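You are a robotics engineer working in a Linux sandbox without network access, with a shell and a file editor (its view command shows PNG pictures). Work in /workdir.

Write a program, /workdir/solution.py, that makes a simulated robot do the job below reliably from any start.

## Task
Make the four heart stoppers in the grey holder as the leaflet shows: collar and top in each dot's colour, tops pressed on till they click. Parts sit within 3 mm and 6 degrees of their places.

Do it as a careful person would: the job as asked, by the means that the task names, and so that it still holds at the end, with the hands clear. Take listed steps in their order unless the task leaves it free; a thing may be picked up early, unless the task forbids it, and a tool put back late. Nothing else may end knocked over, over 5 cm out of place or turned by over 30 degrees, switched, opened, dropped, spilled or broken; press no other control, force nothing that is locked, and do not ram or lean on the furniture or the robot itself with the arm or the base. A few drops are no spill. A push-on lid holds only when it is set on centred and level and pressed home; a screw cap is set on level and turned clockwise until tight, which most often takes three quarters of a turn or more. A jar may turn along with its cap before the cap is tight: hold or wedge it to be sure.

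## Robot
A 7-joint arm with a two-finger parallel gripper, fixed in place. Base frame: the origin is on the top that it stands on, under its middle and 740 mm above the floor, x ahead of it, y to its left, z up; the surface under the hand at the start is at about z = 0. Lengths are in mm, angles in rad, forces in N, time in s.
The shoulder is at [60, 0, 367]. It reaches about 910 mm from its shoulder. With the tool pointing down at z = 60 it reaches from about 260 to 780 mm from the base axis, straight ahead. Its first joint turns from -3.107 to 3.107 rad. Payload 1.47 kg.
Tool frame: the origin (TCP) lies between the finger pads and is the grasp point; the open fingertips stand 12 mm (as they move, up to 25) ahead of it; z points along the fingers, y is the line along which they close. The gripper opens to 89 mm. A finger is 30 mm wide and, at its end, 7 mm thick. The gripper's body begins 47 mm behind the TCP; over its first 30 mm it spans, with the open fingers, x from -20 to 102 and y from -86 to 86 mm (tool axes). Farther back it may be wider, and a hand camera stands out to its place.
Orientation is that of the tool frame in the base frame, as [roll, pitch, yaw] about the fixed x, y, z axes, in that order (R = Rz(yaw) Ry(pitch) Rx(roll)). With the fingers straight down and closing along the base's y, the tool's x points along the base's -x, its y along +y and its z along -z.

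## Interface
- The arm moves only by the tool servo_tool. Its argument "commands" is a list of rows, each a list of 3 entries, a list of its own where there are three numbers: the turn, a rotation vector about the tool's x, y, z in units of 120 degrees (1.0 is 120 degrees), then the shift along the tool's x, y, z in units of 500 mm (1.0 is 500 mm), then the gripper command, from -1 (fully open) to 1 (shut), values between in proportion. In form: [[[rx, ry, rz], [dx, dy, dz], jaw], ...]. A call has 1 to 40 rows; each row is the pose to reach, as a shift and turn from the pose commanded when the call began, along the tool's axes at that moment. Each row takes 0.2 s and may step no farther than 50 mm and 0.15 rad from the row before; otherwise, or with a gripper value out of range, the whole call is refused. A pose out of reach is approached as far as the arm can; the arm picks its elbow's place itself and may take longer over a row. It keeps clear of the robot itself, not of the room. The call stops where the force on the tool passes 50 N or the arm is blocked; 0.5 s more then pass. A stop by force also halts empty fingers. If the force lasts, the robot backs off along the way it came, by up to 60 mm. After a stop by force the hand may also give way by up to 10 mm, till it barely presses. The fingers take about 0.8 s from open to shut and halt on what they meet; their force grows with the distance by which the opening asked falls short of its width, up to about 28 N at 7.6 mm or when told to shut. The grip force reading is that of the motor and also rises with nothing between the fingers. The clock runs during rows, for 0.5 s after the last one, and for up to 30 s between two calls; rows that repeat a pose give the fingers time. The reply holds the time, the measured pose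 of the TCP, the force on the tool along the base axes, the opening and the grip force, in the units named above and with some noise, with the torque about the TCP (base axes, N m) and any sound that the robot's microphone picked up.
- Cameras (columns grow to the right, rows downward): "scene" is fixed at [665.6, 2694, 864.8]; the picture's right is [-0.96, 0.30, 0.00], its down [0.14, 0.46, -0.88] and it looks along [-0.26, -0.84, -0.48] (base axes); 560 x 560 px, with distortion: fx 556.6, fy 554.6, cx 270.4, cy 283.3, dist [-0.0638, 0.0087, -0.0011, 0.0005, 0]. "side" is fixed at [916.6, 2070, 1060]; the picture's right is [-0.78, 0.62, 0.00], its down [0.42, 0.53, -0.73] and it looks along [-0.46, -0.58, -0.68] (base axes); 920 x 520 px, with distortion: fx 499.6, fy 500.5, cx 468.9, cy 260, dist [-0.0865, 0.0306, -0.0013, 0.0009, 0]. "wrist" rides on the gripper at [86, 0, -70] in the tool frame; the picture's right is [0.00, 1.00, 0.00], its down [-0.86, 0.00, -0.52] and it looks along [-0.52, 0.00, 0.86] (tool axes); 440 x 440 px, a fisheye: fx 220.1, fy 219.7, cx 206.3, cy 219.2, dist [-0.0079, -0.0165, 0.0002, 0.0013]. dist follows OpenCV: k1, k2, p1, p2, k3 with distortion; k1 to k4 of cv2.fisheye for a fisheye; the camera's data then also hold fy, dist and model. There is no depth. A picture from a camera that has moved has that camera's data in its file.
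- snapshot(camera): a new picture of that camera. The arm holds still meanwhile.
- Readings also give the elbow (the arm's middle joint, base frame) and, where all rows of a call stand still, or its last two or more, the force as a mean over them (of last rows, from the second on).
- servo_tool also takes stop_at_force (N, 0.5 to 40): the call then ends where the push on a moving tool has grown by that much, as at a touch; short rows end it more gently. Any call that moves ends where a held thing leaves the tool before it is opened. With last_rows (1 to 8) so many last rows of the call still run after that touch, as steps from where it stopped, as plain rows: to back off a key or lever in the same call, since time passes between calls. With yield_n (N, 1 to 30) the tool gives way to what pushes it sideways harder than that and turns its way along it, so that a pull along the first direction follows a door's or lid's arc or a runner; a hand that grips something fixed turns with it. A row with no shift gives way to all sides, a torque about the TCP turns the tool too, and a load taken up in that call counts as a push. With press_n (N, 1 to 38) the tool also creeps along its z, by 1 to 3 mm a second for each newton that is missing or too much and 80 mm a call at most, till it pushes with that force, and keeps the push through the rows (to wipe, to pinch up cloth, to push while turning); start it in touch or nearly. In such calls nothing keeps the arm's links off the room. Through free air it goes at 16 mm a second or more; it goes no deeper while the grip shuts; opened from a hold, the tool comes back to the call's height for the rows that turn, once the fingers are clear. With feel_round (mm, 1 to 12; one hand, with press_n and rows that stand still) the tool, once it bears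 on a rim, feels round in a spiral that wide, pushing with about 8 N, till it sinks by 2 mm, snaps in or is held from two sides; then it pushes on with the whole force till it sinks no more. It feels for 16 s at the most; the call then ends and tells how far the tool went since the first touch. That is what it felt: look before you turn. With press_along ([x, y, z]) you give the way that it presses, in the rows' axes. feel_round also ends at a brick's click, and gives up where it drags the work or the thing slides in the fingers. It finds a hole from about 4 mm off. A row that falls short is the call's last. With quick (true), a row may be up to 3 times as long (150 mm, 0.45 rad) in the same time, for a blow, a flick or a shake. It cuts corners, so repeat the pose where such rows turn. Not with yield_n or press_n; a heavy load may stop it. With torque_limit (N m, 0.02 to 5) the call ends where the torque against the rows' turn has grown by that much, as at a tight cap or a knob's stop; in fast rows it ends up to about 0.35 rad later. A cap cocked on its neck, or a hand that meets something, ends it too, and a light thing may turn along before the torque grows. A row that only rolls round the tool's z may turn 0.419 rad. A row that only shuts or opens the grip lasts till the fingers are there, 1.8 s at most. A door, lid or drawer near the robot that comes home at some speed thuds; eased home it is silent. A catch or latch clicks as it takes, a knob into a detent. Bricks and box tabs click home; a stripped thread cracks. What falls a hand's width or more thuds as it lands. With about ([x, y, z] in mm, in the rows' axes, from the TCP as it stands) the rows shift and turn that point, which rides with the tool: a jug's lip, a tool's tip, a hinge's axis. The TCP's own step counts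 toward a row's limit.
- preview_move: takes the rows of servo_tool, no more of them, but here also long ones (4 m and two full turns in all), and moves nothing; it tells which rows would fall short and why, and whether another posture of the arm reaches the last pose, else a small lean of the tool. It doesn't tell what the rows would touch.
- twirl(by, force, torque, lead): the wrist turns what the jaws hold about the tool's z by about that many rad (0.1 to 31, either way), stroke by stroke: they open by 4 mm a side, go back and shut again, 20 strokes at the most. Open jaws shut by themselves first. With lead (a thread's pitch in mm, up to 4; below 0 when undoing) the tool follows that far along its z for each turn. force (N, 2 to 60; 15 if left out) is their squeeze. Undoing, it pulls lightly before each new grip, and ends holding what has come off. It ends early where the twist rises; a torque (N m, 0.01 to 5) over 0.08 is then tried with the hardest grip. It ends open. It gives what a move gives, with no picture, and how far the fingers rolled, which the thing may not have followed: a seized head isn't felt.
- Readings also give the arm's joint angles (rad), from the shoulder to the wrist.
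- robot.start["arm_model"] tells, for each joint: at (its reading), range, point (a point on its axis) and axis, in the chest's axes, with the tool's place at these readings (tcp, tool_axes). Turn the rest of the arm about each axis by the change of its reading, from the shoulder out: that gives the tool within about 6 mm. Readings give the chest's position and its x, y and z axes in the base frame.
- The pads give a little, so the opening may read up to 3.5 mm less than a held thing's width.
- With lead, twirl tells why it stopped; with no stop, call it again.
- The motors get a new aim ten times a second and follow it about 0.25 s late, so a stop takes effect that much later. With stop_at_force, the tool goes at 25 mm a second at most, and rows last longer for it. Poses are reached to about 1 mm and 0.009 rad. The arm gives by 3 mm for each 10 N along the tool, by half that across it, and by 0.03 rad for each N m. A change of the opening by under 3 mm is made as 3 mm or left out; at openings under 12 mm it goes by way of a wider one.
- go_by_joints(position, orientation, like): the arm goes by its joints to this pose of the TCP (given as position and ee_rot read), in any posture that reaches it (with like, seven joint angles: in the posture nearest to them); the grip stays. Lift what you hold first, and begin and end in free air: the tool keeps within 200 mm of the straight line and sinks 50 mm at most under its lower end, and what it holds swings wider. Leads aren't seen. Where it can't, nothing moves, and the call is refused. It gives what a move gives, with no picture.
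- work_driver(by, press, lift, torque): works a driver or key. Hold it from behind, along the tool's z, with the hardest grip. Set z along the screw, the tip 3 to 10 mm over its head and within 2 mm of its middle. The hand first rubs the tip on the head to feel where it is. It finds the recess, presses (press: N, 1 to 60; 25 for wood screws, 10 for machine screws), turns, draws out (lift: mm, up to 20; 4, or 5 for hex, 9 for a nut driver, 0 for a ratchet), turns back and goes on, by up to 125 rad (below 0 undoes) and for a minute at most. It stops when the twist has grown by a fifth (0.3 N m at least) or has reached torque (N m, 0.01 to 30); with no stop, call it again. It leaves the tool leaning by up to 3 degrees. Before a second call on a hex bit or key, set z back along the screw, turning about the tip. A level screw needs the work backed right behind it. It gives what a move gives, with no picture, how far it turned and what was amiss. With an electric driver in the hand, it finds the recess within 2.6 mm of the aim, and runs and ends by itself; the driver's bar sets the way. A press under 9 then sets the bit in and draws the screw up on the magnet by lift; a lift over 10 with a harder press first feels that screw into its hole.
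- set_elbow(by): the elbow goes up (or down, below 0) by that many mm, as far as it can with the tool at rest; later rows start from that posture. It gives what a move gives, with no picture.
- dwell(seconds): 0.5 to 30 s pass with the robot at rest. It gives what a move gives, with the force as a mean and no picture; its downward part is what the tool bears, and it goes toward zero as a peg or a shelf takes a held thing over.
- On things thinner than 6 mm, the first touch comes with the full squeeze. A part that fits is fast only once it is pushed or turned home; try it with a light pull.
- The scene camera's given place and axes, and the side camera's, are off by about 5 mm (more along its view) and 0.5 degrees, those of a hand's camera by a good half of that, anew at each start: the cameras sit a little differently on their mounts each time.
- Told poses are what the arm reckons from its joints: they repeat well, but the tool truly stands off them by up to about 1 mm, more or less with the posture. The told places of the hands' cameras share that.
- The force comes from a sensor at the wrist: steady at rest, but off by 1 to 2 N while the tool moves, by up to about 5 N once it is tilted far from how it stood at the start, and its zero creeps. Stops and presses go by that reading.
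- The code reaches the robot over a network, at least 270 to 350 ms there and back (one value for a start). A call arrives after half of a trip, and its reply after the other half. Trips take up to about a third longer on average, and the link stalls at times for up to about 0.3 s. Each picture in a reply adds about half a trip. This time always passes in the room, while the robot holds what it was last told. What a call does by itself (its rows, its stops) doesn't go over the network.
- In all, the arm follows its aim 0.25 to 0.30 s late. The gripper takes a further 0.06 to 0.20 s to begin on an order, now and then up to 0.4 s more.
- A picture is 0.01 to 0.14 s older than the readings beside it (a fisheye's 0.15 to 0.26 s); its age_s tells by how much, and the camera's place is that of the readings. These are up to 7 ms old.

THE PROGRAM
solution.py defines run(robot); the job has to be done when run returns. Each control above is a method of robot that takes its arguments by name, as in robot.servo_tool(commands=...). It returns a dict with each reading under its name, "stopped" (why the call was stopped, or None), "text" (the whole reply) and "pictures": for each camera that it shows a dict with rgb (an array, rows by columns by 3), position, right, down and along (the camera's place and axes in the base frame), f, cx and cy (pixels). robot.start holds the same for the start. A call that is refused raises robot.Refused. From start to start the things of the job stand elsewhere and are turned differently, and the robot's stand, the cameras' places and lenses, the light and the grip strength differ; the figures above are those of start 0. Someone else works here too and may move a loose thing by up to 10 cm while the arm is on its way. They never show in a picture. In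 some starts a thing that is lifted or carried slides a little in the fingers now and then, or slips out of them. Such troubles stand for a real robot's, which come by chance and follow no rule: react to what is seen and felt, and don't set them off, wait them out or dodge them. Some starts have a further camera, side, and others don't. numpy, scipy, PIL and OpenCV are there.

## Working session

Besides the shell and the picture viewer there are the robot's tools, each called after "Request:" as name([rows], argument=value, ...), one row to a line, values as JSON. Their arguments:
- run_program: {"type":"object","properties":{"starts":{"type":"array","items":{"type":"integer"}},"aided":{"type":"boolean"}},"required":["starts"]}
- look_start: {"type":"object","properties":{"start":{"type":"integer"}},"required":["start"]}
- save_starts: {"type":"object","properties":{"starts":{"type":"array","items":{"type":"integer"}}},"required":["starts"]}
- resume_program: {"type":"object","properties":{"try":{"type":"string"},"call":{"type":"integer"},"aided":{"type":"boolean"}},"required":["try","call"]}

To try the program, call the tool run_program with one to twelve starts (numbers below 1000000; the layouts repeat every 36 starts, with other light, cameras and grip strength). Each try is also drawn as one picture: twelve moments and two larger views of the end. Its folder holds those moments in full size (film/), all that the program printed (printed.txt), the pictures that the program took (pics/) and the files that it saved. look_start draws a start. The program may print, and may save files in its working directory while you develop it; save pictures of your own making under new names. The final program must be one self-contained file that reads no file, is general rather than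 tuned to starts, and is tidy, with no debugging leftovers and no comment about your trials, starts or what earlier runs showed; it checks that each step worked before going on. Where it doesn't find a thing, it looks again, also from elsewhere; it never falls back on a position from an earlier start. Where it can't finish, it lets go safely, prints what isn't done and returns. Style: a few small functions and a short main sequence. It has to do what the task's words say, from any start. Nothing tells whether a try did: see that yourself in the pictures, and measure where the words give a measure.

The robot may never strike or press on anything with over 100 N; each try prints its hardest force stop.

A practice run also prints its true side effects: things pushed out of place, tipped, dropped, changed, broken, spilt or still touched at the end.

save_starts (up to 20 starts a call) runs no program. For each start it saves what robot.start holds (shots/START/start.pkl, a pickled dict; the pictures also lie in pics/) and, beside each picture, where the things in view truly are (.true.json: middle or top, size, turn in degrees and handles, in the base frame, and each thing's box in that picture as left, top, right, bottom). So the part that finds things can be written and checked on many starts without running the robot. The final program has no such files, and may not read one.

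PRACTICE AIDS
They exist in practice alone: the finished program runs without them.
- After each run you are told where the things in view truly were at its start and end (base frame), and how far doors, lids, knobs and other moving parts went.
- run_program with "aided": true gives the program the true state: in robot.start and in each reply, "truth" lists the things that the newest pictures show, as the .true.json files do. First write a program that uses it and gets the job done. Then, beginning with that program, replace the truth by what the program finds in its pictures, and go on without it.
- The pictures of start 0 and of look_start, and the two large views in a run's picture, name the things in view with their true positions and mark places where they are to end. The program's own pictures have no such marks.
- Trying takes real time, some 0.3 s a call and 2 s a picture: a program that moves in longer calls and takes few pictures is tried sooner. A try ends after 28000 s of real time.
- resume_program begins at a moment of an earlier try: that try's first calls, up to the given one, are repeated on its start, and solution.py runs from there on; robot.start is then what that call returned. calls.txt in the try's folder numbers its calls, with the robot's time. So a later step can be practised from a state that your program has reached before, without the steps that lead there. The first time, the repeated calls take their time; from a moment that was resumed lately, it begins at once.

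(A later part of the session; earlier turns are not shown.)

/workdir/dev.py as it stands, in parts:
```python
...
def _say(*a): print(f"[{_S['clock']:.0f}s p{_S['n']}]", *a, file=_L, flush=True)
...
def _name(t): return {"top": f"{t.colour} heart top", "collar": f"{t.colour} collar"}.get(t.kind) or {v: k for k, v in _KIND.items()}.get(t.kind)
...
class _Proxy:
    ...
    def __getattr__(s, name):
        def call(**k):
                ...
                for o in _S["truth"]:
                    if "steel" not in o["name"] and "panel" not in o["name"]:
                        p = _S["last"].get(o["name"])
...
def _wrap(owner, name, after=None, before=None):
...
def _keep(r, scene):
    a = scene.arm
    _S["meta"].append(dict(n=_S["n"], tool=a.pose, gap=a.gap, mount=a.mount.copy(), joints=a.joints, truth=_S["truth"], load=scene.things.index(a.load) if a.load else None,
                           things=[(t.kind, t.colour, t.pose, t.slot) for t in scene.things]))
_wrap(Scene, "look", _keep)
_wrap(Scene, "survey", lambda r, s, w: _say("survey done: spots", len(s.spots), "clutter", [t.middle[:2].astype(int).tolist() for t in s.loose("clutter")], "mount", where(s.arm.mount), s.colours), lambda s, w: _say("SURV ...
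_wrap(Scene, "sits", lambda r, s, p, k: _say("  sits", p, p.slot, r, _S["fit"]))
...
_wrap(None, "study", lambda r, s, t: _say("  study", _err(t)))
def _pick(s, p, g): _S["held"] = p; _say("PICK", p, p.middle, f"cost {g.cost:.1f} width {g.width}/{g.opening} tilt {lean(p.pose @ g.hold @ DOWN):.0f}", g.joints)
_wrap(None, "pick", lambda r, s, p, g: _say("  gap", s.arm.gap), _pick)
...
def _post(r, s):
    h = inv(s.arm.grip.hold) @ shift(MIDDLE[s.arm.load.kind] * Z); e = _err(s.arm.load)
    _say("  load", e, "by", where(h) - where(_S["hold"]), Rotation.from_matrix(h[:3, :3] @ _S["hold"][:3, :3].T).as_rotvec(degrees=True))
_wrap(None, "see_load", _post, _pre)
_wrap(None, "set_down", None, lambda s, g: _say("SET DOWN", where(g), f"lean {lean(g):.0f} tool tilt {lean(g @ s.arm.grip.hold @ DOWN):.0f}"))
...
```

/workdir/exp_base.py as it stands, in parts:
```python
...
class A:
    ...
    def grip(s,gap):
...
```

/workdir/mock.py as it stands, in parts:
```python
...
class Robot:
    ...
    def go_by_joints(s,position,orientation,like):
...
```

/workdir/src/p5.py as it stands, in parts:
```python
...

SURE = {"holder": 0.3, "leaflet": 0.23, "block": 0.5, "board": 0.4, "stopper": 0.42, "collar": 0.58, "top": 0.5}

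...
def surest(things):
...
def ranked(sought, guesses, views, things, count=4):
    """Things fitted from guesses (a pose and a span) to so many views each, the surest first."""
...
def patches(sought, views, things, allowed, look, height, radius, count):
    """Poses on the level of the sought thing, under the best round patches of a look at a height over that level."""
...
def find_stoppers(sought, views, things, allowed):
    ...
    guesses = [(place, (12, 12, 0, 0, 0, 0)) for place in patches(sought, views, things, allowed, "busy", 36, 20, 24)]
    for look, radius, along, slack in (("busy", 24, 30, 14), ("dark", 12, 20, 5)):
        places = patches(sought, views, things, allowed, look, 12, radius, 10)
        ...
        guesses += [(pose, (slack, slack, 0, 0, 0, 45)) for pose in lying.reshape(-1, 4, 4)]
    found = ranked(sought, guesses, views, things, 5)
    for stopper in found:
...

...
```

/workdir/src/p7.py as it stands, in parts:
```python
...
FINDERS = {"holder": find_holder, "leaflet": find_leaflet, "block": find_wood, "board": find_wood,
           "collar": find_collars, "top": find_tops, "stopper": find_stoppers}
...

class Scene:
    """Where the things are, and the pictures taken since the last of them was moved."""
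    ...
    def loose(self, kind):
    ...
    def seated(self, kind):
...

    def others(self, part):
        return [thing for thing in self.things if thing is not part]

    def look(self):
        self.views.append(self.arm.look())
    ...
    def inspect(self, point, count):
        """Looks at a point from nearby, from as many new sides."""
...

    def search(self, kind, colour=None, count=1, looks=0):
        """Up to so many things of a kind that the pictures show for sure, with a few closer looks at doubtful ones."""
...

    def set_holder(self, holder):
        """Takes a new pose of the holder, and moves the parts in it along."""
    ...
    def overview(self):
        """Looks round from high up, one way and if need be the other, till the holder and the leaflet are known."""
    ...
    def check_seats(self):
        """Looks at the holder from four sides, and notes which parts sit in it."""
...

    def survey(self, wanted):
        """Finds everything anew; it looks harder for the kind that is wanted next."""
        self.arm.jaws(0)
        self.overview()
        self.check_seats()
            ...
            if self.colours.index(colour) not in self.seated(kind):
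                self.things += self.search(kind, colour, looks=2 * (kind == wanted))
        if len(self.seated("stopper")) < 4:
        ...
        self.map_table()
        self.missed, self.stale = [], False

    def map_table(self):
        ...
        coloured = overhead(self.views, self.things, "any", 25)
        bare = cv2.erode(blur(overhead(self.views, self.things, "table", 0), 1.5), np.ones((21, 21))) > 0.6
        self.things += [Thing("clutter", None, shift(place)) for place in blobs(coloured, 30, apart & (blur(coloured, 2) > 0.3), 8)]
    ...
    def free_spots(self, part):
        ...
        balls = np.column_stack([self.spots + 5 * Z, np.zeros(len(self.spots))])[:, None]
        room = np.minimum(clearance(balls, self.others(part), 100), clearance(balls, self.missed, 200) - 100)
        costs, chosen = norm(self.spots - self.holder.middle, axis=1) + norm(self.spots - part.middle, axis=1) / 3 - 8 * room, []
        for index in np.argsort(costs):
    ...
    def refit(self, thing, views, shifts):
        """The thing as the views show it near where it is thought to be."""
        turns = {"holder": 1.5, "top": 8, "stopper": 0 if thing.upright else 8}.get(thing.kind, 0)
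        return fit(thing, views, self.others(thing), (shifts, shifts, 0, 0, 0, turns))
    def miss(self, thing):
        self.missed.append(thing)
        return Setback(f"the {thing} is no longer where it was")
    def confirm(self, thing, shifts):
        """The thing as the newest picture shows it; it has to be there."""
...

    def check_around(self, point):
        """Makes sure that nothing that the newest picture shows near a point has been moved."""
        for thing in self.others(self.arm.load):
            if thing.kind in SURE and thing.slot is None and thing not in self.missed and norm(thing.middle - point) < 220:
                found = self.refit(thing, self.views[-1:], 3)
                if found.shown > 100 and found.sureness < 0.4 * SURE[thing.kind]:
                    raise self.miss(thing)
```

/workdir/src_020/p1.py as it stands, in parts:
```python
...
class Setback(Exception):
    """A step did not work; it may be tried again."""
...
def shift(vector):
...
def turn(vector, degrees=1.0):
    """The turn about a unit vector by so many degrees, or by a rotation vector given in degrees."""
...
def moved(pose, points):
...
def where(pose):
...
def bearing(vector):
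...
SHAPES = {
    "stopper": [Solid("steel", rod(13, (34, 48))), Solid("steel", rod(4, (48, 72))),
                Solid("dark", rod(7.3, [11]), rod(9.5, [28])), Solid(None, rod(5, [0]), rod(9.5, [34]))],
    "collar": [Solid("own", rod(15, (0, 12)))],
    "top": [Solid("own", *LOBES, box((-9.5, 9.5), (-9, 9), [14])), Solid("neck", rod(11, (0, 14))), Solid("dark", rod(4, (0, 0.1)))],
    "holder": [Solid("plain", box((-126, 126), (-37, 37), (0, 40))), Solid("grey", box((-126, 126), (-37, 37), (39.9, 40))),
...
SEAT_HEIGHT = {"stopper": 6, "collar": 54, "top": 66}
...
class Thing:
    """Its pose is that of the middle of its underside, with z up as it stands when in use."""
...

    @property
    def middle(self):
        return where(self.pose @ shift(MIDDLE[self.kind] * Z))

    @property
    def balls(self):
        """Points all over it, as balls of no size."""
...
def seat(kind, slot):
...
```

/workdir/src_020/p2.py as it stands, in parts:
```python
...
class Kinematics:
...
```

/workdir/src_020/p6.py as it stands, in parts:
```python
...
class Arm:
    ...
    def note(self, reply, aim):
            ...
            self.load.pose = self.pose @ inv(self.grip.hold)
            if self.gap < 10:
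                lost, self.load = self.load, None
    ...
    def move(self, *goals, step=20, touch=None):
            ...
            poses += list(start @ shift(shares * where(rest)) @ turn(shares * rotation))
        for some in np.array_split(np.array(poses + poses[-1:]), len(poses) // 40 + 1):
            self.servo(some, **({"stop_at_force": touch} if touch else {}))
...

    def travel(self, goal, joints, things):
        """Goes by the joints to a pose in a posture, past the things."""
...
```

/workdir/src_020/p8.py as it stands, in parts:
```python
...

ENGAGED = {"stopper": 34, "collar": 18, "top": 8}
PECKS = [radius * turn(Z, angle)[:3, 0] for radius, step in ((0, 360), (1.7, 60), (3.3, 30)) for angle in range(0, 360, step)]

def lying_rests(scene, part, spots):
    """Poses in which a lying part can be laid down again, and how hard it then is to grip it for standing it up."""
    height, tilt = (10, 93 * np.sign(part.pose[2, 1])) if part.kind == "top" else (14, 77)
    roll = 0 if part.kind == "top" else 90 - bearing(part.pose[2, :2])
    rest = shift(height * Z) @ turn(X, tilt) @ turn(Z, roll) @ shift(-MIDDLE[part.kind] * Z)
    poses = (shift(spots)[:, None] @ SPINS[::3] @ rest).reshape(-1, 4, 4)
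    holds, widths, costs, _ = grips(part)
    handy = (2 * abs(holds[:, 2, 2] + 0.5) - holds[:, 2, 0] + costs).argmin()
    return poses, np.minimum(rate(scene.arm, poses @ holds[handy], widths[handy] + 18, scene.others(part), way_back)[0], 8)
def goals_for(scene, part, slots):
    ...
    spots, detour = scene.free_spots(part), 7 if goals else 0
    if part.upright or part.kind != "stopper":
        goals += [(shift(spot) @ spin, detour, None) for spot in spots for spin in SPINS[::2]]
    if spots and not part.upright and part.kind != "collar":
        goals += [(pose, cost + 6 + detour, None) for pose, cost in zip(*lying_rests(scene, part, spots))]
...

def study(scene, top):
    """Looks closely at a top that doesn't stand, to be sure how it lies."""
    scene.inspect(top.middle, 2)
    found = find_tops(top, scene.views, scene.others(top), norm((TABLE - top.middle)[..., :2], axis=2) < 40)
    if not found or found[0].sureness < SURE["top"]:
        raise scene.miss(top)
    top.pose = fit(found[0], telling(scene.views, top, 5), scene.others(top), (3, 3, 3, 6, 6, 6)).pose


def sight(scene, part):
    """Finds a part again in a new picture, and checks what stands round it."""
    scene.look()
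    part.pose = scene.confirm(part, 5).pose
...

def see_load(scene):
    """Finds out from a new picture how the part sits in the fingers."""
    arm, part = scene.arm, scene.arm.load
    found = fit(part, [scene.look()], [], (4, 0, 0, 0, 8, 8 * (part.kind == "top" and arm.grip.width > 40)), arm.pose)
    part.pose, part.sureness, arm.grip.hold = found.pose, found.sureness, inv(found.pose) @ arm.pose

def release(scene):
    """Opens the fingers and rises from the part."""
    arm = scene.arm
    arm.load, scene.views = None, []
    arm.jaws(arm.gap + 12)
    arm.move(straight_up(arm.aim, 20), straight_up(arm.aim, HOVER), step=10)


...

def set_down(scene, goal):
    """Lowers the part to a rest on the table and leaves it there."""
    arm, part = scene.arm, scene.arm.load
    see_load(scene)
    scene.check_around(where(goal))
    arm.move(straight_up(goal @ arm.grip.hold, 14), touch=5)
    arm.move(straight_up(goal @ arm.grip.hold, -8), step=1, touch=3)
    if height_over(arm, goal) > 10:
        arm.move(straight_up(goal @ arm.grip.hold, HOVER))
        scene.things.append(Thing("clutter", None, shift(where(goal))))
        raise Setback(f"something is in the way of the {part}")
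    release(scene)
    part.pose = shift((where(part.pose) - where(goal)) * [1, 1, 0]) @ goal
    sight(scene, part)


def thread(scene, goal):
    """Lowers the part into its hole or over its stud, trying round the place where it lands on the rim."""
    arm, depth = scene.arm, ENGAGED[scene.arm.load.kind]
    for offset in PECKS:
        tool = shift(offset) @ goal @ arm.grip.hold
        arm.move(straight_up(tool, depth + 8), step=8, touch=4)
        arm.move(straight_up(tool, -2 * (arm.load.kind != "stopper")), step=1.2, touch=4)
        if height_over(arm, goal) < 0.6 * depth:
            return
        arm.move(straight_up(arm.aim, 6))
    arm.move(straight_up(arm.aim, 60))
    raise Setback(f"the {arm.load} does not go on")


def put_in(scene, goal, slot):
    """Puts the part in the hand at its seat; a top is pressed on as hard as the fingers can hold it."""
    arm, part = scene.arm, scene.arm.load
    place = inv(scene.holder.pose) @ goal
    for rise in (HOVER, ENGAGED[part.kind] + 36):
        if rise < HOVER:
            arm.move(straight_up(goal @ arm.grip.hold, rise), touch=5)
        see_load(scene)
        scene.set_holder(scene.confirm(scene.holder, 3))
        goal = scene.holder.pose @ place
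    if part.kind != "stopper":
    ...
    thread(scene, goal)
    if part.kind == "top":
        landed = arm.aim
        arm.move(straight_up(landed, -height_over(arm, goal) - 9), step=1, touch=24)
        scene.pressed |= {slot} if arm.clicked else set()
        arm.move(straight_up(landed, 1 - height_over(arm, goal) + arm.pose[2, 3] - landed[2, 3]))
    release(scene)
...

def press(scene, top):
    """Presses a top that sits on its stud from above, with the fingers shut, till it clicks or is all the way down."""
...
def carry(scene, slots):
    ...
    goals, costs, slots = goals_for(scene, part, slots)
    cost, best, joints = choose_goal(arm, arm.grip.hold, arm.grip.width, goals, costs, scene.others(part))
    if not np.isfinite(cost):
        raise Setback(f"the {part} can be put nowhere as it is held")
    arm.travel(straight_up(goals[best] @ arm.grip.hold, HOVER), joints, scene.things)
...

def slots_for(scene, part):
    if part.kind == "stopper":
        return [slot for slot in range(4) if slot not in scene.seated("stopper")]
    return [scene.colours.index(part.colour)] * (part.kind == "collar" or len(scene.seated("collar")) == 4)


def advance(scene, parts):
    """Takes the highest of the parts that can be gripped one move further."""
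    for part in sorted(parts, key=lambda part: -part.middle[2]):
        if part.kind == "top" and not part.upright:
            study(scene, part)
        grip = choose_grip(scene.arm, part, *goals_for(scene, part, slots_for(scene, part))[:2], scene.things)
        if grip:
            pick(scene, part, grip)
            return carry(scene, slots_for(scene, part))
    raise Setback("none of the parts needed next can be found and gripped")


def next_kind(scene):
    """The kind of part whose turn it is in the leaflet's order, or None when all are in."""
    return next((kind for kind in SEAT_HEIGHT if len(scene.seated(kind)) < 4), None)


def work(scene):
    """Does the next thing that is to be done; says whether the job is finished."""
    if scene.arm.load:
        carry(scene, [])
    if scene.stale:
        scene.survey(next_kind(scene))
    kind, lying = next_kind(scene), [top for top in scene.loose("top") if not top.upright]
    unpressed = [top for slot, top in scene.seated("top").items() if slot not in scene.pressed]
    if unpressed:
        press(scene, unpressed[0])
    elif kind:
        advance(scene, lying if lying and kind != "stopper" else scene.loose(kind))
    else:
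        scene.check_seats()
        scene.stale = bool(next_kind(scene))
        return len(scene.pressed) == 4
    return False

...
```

```bash
cd /workdir; python - <<'E'
p=open('src/p5.py').read()
a=p.index('    for look, radius, along, slack in'); b=p.index('    found = ranked(sought, guesses, views, things, 5)')
p=p[:a]+'''    for place in patches(sought, views, things, allowed, "busy", 12, 12, 8):
        guesses += [(pose, (6, 6, 0, 0, 0, 22)) for pose in place @ SPINS[::3] @ shift(9.5 * Z) @ turn(X, 77) @ shift(-20 * Z)]
'''+p[b:]
p=p.replace('"stopper": 0.42','"stopper": 0.47')
open('src/p5.py','w').write(p)

p=open('src/p6.py').read()
p=p.replace("if self.gap < 10:","if self.gap < self.grip.width - 5:")
p=p.replace("len(poses) // 40 + 1","len(poses) // 32 + 1")
a=p.index('    def travel'); b=p.index('    def look')
p=p[:a]+'''    def swing(self, pose, joints):
        """Goes to a pose by the joints; where the robot refuses that, the tool is led along the same way."""
        angles = Rotation.from_matrix(pose[:3, :3]).as_euler("xyz")
        try:
            reply = self.robot.go_by_joints(position=where(pose).tolist(), orientation=angles.tolist(), like=joints.tolist())
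        except self.robot.Refused:
            self.move(*self.model.forward(np.linspace(self.joints, joints, 12))[0][1:-1], pose)
        else:
            self.note(reply, pose)

    def travel(self, goal, joints, things):
        """Goes to a pose in a posture, past the things."""
        corners = self.route(joints, [thing for thing in things if thing is not self.load])
        legs = [np.linspace(a, b, int(abs(b - a)[:6].max() / 0.9) + 2)[1:] for a, b in itertools.pairwise(corners) if any(a != b)]
        stops = np.vstack(legs)
        for pose, stop in zip([*self.model.forward(stops)[0][:-1], goal], stops):
            self.swing(pose, stop)
            if self.stopped:
                self.failures.append(joints)
                raise Setback("the arm was stopped on its way")

'''+p[b:]
open('src/p6.py','w').write(p)

p=open('src/p7.py').read()
a=p.index('    def search'); b=p.index('    def set_holder')
p=p[:a]+'''    def candidates(self, kind, colour, region, support):
        """What may be things of a kind in a region of the table map, on the table itself or on a support."""
        size = SHAPES[support.kind][0].high if support else 0 * Z
        if support:
            region = region & (abs(moved(inv(support.pose), TABLE)) <= size).all(2)
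        return FINDERS[kind](Thing(kind, colour, shift(size * Z)), self.views, self.others(support), region)

    def search(self, kind, colour=None, count=1, looks=0, near=None):
        """Up to so many things of a kind that the pictures show for sure, with a few closer looks at doubtful ones."""
        region = norm(TABLE - SHOULDER, axis=2) < 920
        if near is not None:
            region &= norm((TABLE - near)[..., :2], axis=2) < 40
        elif self.holder:
            region &= norm(TABLE - self.holder.middle, axis=2) < 600
        supports = [thing for thing in self.things if thing.kind in ("holder", "block", "board") and kind in SEAT_HEIGHT]
        for left in range(looks, -1, -1):
            found = distinct(self.candidates(kind, colour, region, None))[:count]
            if sum(thing.sureness > SURE[kind] for thing in found) < count and (not left or left < looks):
                found += [thing for support in supports for thing in self.candidates(kind, colour, region, support)]
            found = distinct(surest(found))[:count]
            doubtful = [thing for thing in found if thing.sureness < SURE[kind] + 0.05]
            if not (left and doubtful):
                break
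            for thing in doubtful:
                self.inspect(thing.middle, 2)
        return [thing for thing in found if thing.sureness > SURE[kind]]

'''+p[b:]
p=p.replace('''class Scene:''','''def distinct(things):
    """The things without those that stand at the place of an earlier one."""
    return [thing for count, thing in enumerate(things) if all(norm(thing.middle - other.middle) > 30 for other in things[:count])]


class Scene:''')
p=p.replace('''        self.arm.jaws(0)
        self.overview()''','''        self.overview()''')
p=p.replace("self.missed, self.stale = [], False","self.stale = False")
p=p.replace("np.ones((21, 21))","np.ones((27, 27))")
p=p.replace('''        room = np.minimum(clearance(balls, self.others(part), 100), clearance(balls, self.missed, 200) - 100)
''','''        room = np.minimum(clearance(balls, self.others(part), 100), clearance(balls, self.missed[-1:] * self.stale, 200) - 100)
''')
p=p.replace('''{"holder": 1.5, "top": 8, "stopper": 0 if thing.upright else 8}.get(thing.kind, 0)''','''{"holder": 1.5, "top": 8}.get(thing.kind, 0 if thing.upright else 8)''')
a=p.index('    def check_around')
p=p[:a]+'''    def check_around(self, point):
        """Makes sure that nothing that the newest picture shows well near a point has been moved."""
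        view = self.views[-1]
        for thing in self.others(self.arm.load):
            shown = norm(view.pixels(thing.middle[None]) - view.centre) < 0.8 * view.focal[0] and norm(thing.middle - point) < 220
            doubted = any(norm(thing.middle - other.middle) < 8 for other in self.missed)
            if shown and not doubted and thing.kind in SURE and thing.slot is None:
                found = self.refit(thing, [view], 3)
                if found.shown > 100 and found.sureness < 0.4 * SURE[thing.kind]:
                    raise self.miss(thing)
'''
p=p.replace("self.missed.append(thing)","self.missed.append(replace(thing))")
open('src/p7.py','w').write(p)

p=open('src/p8.py').read()
p=p.replace('{"stopper": 34, "collar": 18, "top": 8}','{"stopper": 34, "collar": 24, "top": 12}')
p=p.replace('''((0, 360), (1.7, 60), (3.3, 30))''','''((0, 360), (1.7, 60), (0, 360), (3.3, 30))''')
p=p.replace('''    height, tilt = (10, 93 * np.sign(part.pose[2, 1])) if part.kind == "top" else (14, 77)
    roll = 0 if part.kind == "top" else 90 - bearing(part.pose[2, :2])
''','''    if part.kind == "top":
        height, tilt, roll, slope = 10, 93 * np.sign(part.pose[2, 1]), 0, -0.5
    else:
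        height, tilt, roll, slope = 14, 77, 90 - bearing(part.pose[2, :2]), -0.75
''').replace("abs(holds[:, 2, 2] + 0.5)","abs(holds[:, 2, 2] - slope)")
p=p.replace('''    if part.upright or part.kind != "stopper":
        goals += [(shift(spot) @ spin, detour, None) for spot in spots for spin in SPINS[::2]]
''','''    goals += [(shift(spot) @ spin, detour + 4 * (part.kind == "stopper"), None) for spot in spots for spin in SPINS[::2]]
''')
a=p.index('def study'); b=p.index('def sight')
p=p[:a]+'''def study(scene, top):
    """Looks closely at a top that doesn't stand, to be sure how it lies."""
    scene.inspect(top.middle, 2)
    scene.things.remove(top)
    found = scene.search("top", top.colour, near=top.middle)
    if not found:
        raise scene.miss(top)
    top.pose = fit(found[0], telling(scene.views, top, 5), scene.things, (3, 3, 3, 6, 6, 6)).pose
    scene.things.append(top)


'''+p[b:]
a=p.index('def see_load'); b=p.index('def release')
p=p[:a]+'''def see_slide(scene):
    """Finds out from a new picture how far the part has slid down in the fingers, unless the camera looks that way."""
    arm, part, view = scene.arm, scene.arm.load, scene.look()
    ray = where(view.pose) - part.middle
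    found = fit(replace(part, pose=straight_up(part.pose, -3)), [view], [], (0, 0, 8, 0, 0, 0))
    if ray[2] < 0.92 * norm(ray) and found.sureness > SURE[part.kind]:
        part.pose, arm.grip.hold = found.pose, inv(found.pose) @ arm.pose


'''+p[b:]
a=p.index('def set_down'); b=p.index('def press')
p=p[:a]+'''def set_down(scene, goal):
    """Lowers the part to a rest on the table and leaves it there."""
    arm, part = scene.arm, scene.arm.load
    scene.look()
    scene.check_around(where(goal))
    arm.move(straight_up(goal @ arm.grip.hold, 20), touch=4)
    arm.move(straight_up(goal @ arm.grip.hold, -8), step=1.2, touch=3)
    if height_over(arm, goal) > 19:
        arm.move(straight_up(goal @ arm.grip.hold, HOVER))
        scene.things.append(Thing("clutter", None, shift(where(goal))))
        raise Setback(f"something is in the way of the {part}")
    release(scene)
    part.pose = shift((where(part.pose) - where(goal)) * [1, 1, 0]) @ goal
    sight(scene, part)


def thread(scene, goal):
    """Lowers the part into its hole or over its stud, trying round the place while it lands on the rim."""
    arm, depth, landings = scene.arm, ENGAGED[scene.arm.load.kind], []
    for offset in PECKS:
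        tool = shift(offset) @ goal @ arm.grip.hold
        arm.move(straight_up(tool, max([depth + 8, *np.add(landings, 4)])), step=8, touch=4)
        arm.move(straight_up(tool, -3 * (arm.load.kind != "stopper")), step=1.2, touch=4)
        landings.append(height_over(arm, goal))
        if landings[-1] < 0.6 * max(depth, *landings):
            return
        arm.move(straight_up(arm.aim, 5))
    arm.move(straight_up(arm.aim, 60))
    raise Setback(f"the {arm.load} does not go on")


def put_in(scene, goal, slot):
    """Puts the part in the hand at its seat; a top is pressed on as hard as the fingers can hold it."""
    arm, part = scene.arm, scene.arm.load
    place = inv(scene.holder.pose) @ goal
    for rise in (HOVER, ENGAGED[part.kind] + 34):
        if rise < HOVER:
            arm.move(straight_up(goal @ arm.grip.hold, rise), touch=5)
        see_slide(scene)
        scene.set_holder(scene.confirm(scene.holder, 3))
        goal = scene.holder.pose @ place
    thread(scene, goal)
    if part.kind == "top":
        landed = arm.aim
        arm.move(straight_up(landed, -13), step=1, touch=24)
        scene.pressed |= {slot} if arm.clicked else set()
        arm.move(straight_up(landed, -2))
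    release(scene)
    part.pose = scene.holder.pose @ seat(part.kind, slot)
    scene.look()
    scene.confirm(part, 2)
    part.slot = slot


'''+p[b:]
p=p.replace('''    see_load(scene)
    part.pose = arm.grip.taken
    goals, costs, slots = goals_for(scene, part, slots)
''','''    goals, costs, slots = goals_for(scene, part, arm.grip.taken, slots)
''')
open('src/p8.py','w').write(p)
E
grep -n "part\.\|part)" src/p8.py | sed -n 1,24p
```

```text
11:    if part.kind == "top":
12:        height, tilt, roll, slope = 10, 93 * np.sign(part.pose[2, 1]), 0, -0.5
14:        height, tilt, roll, slope = 14, 77, 90 - bearing(part.pose[2, :2]), -0.75
15:    rest = shift(height * Z) @ turn(X, tilt) @ turn(Z, roll) @ shift(-MIDDLE[part.kind] * Z)
17:    holds, widths, costs, _ = grips(part)
19:    return poses, np.minimum(rate(scene.arm, poses @ holds[handy], widths[handy] + 18, scene.others(part), way_back)[0], 8)
24:    spins, rises = FLIPS if part.kind == "top" else SPINS, (2, 12) if part.kind == "stopper" else (0,)
25:    goals = [(shift(rise * Z) @ scene.holder.pose @ seat(part.kind, slot) @ spin, rise / 8, slot)
26:             for slot in slots for spin in spins for rise in rises if part.upright or part.kind != "top"]
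27:    spots, detour = scene.free_spots(part), 7 if goals else 0
28:    goals += [(shift(spot) @ spin, detour + 4 * (part.kind == "stopper"), None) for spot in spots for spin in SPINS[::2]]
29:    if spots and not part.upright and part.kind != "collar":
48:def sight(scene, part):
51:    part.pose = scene.confirm(part, 5).pose
52:    scene.check_around(part.middle)
58:    arm.travel(way_back(part.pose @ grip.hold, HOVER), grip.joints, scene.things)
59:    sight(scene, part)
60:    arm.move(way_back(part.pose @ grip.hold, 50), touch=5)
62:        sight(scene, part)
63:        arm.move(way_back(part.pose @ grip.hold, 15), part.pose @ grip.hold, step=3, touch=5)
64:    goal = part.pose @ grip.hold
68:            part.pose = shift(arm.pose[:3, 1] * (arm.pose[:3, 1] @ (where(arm.pose) - where(goal)))) @ part.pose
69:            arm.load, arm.grip, scene.views = part, replace(grip, hold=inv(part.pose) @ arm.pose), []
81:    ray = where(view.pose) - part.middle
```

```bash
cd /workdir; python - <<'E'
p=open('src/p8.py').read()
p=p.replace("goals_for(scene, part, arm.grip.taken, slots)","goals_for(scene, replace(part, pose=arm.grip.taken), slots)")
p=p.replace('''            arm.load, arm.grip, scene.views = part, replace(grip, hold=inv(part.pose) @ arm.pose), []
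''','''            arm.load, arm.grip, scene.views = part, replace(grip, hold=inv(part.pose) @ arm.pose), []
            scene.things.remove(part)
''')
p=p.replace('''    arm.load, scene.views = None, []
    arm.jaws(arm.gap + 12)
    arm.move(straight_up(arm.aim, 20), straight_up(arm.aim, HOVER), step=10)
''','''    scene.things += [arm.load] if arm.load else []
    arm.load, scene.views = None, []
    arm.jaws(arm.gap + 12)
    arm.move(straight_up(arm.aim, 20), straight_up(arm.aim, HOVER), step=10)


def let_go(scene):
    """Lowers whatever is in the hand till it touches, and leaves it there."""
    scene.arm.move(straight_up(scene.arm.aim, -scene.arm.aim[2, 3]), step=3, touch=3)
    release(scene)
''')
p=p.replace('''goals, costs, scene.others(part))
    if not np.isfinite(cost):
''','''goals, costs, scene.things)
    if not np.isfinite(cost):
        arm.failures.append(arm.grip.joints)
        let_go(scene)
''')
a=p.index('def slots_for')
p=p[:a]+'''def slots_for(scene, part):
    """The slots that a part may go to now."""
    if part.kind != scene.turn:
        return []
    if part.kind == "stopper":
        return [slot for slot in range(4) if slot not in scene.seated("stopper")]
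    return [scene.colours.index(part.colour)]


def advance(scene):
    """Takes one part a move further; tops are stood up, the highest first, before the collars that they may lie on."""
    lying = sorted((top for top in scene.loose("top") if not top.upright), key=lambda top: -top.middle[2])
    due = [part for part in scene.loose(scene.turn) if part not in lying]
    for part in due + lying if scene.turn == "stopper" else lying + due:
        if part in lying:
            study(scene, part)
        slots = slots_for(scene, part)
        grip = choose_grip(scene.arm, part, *goals_for(scene, part, slots)[:2], scene.things)
        if grip:
            pick(scene, part, grip)
            return carry(scene, slots)
    raise Setback("none of the parts needed next can be found and gripped")


def clear_hand(scene):
    """Gets the hand empty, shut and well above the table."""
    arm = scene.arm
    if arm.load:
        carry(scene, [])
    arm.move(straight_up(arm.aim, max(140 - arm.aim[2, 3], 0)))
    arm.jaws(0)
    if arm.gap > 2:
        let_go(scene)
        arm.jaws(0)


def work(scene):
    """Does the next thing that is to be done; says whether the job is finished."""
    if scene.stale:
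        clear_hand(scene)
        scene.survey()
    unpressed = [top for slot, top in scene.seated("top").items() if slot not in scene.pressed]
    if unpressed:
        press(scene, unpressed[0])
    elif scene.turn:
        advance(scene)
    else:
        scene.check_seats()
        scene.stale = bool(scene.turn)
        return len(scene.pressed) == 4
    return False


def leave(scene):
    """Puts down what is in the hand, and draws the arm up and back."""
    arm = scene.arm
    try:
        clear_hand(scene)
        joints = np.where([1, 0, 0, 0, 0, 0, 1], arm.joints, RAISED)
        arm.travel(arm.model.forward(joints[None])[0][0], joints, scene.things)
    except Setback as setback:
        print("While leaving:", setback)
    if arm.load:
        let_go(scene)


def run(robot):
    scene, setbacks = Scene(Arm(robot)), 0
    for _ in range(80):
        try:
            if setbacks > 20 or work(scene):
                break
        except Setback as setback:
            print("Setback:", setback)
            setbacks, scene.stale = setbacks + 1, True
    leave(scene)
    undone = [f"{kind} at hole {slot + 1}" for kind in SEAT_HEIGHT for slot in range(4)
              if slot not in (scene.pressed if kind == "top" else scene.seated(kind))]
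    print("Not done: " + ", ".join(undone) if undone else "All four heart stoppers are made.")
'''
open('src/p8.py','w').write(p)
p=open('src/p7.py').read()
p=p.replace('''    def others(self, part):''','''    @property
    def turn(self):
        """The kind of part whose turn it is in the leaflet's order, or None when all are in."""
        return next((kind for kind in SEAT_HEIGHT if len(self.seated(kind)) < 4), None)

    def others(self, part):''')
p=p.replace("def survey(self, wanted):","def survey(self):").replace("kind == wanted","kind == self.turn").replace("the kind that is wanted next","the kind whose turn it is")
p=p.replace("for thing in self.others(self.arm.load):","for thing in self.things:")
p=p.replace("self.turn","self.due").replace("def turn(self)","def due(self)")
open('src/p7.py','w').write(p)
p=open('src/p8.py').read()
p=p.replace("scene.turn","scene.due").replace('''    due = [part for part in scene.loose(scene.due) if part not in lying]
    for part in due + lying if scene.due == "stopper" else lying + due:''','''    ready = [part for part in scene.loose(scene.due) if part not in lying]
    for part in ready + lying if scene.due == "stopper" else lying + ready:''')
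open('src/p8.py','w').write(p)
p=open('src/p6.py').read()
p=p.replace("self.route(joints, [thing for thing in things if thing is not self.load])","self.route(joints, things)")
open('src/p6.py','w').write(p)
d=open('dev.py').read()
d=d.replace("load=scene.things.index(a.load) if a.load else None,","load=-1 if a.load else None,").replace("for t in scene.things]))","for t in scene.things + [a.load] * bool(a.load)]))")
d=d.replace('lambda r, s, w: _say("survey done','lambda r, s: _say("survey done').replace('lambda s, w: _say("SURVEY", w)','lambda s: _say("SURVEY", s.due)')
d=d.replace('_wrap(None, "see_load", _post, _pre)','_wrap(None, "see_slide", _post, _pre)')
d=d.replace('''"by", where(h) - where(_S["hold"]), Rotation.from_matrix(h[:3, :3] @ _S["hold"][:3, :3].T).as_rotvec(degrees=True))''','''"by", where(h) - where(_S["hold"]))''')
d=d.replace('''if "steel" not in o["name"] and "panel" not in o["name"]:''','''if "steel" not in o["name"] and "poured" not in o["name"]:''')
d=d.replace('''_S["held"] = p; _say''','''_S["held"] = p; _S["last"].pop(_name(p), 0); _say''')
open('dev.py','w').write(d)
E
python -V; sed -n '80,120p' mock.py
```

```text
Python 3.13.15
    try:
        t=time.time(); r=_route(a,j,th)
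        if VERB and len(r)>3 or len(r)>5: print('   route',a.load,where(a.model.forward(r)[0]).round().astype(int).tolist(),f'{time.time()-t:.1f}')
        return r
    except Setback:
        E=np.array([a.joints,j]); print('   no route',a.load,E.round(2).tolist(),where(a.model.forward(E)[0]).round().tolist(),a.gaps(E,th),flush=True); raise
Arm.route=route
for l in [int(a) for a in sys.argv[1:] if a[0]!='-']:
    R=Robot(l); t0=time.time(); print('layout',l,flush=True)
    try: run(R)
    except Exception: traceback.print_exc(limit=-3)
    print('   picks',R.picks,'calls',R.n,'t',round(time.time()-t0),flush=True)
```

```bash
cd /workdir && ls && wc -l src/*.py && cat build.sh
```

```text
__pycache__
build.sh
c1.py
c2.py
c3.py
cam.py
data.py
dev.py
e1.py
e2.py
e3.py
e4.py
exp_base.py
exp_kin.py
lay.py
layouts.pkl
lg.py
mock.py
mont.py
par.sh
pics
refs.py
rp.py
runs
shots
slide.py
solution.py
src
src_020
start0
t1.py
t10.py
t11.py
t12.py
t13.py
t14.py
t15.py
t16.py
t17.py
t2.py
t20.py
t21.py
t22.py
t3.py
t30.py
t31.py
t32.py
t33.py
t34.py
t4.py
t5.py
t6.py
t7.py
t8.py
t9.py
tplan.py
tr.py
v
vis.py
world.py
  176 src/p1.py
   77 src/p2.py
  131 src/p3.py
  231 src/p4.py
  148 src/p5.py
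  120 src/p6.py
  199 src/p7.py
  274 src/p8.py
 1356 total
#!/bin/bash
# build.sh [dev]
cd /workdir; cat src/p[1-8].py > solution.py; [ "$1" = dev ] && cat dev.py >> solution.py; python -m py_compile solution.py && wc -l solution.py
```

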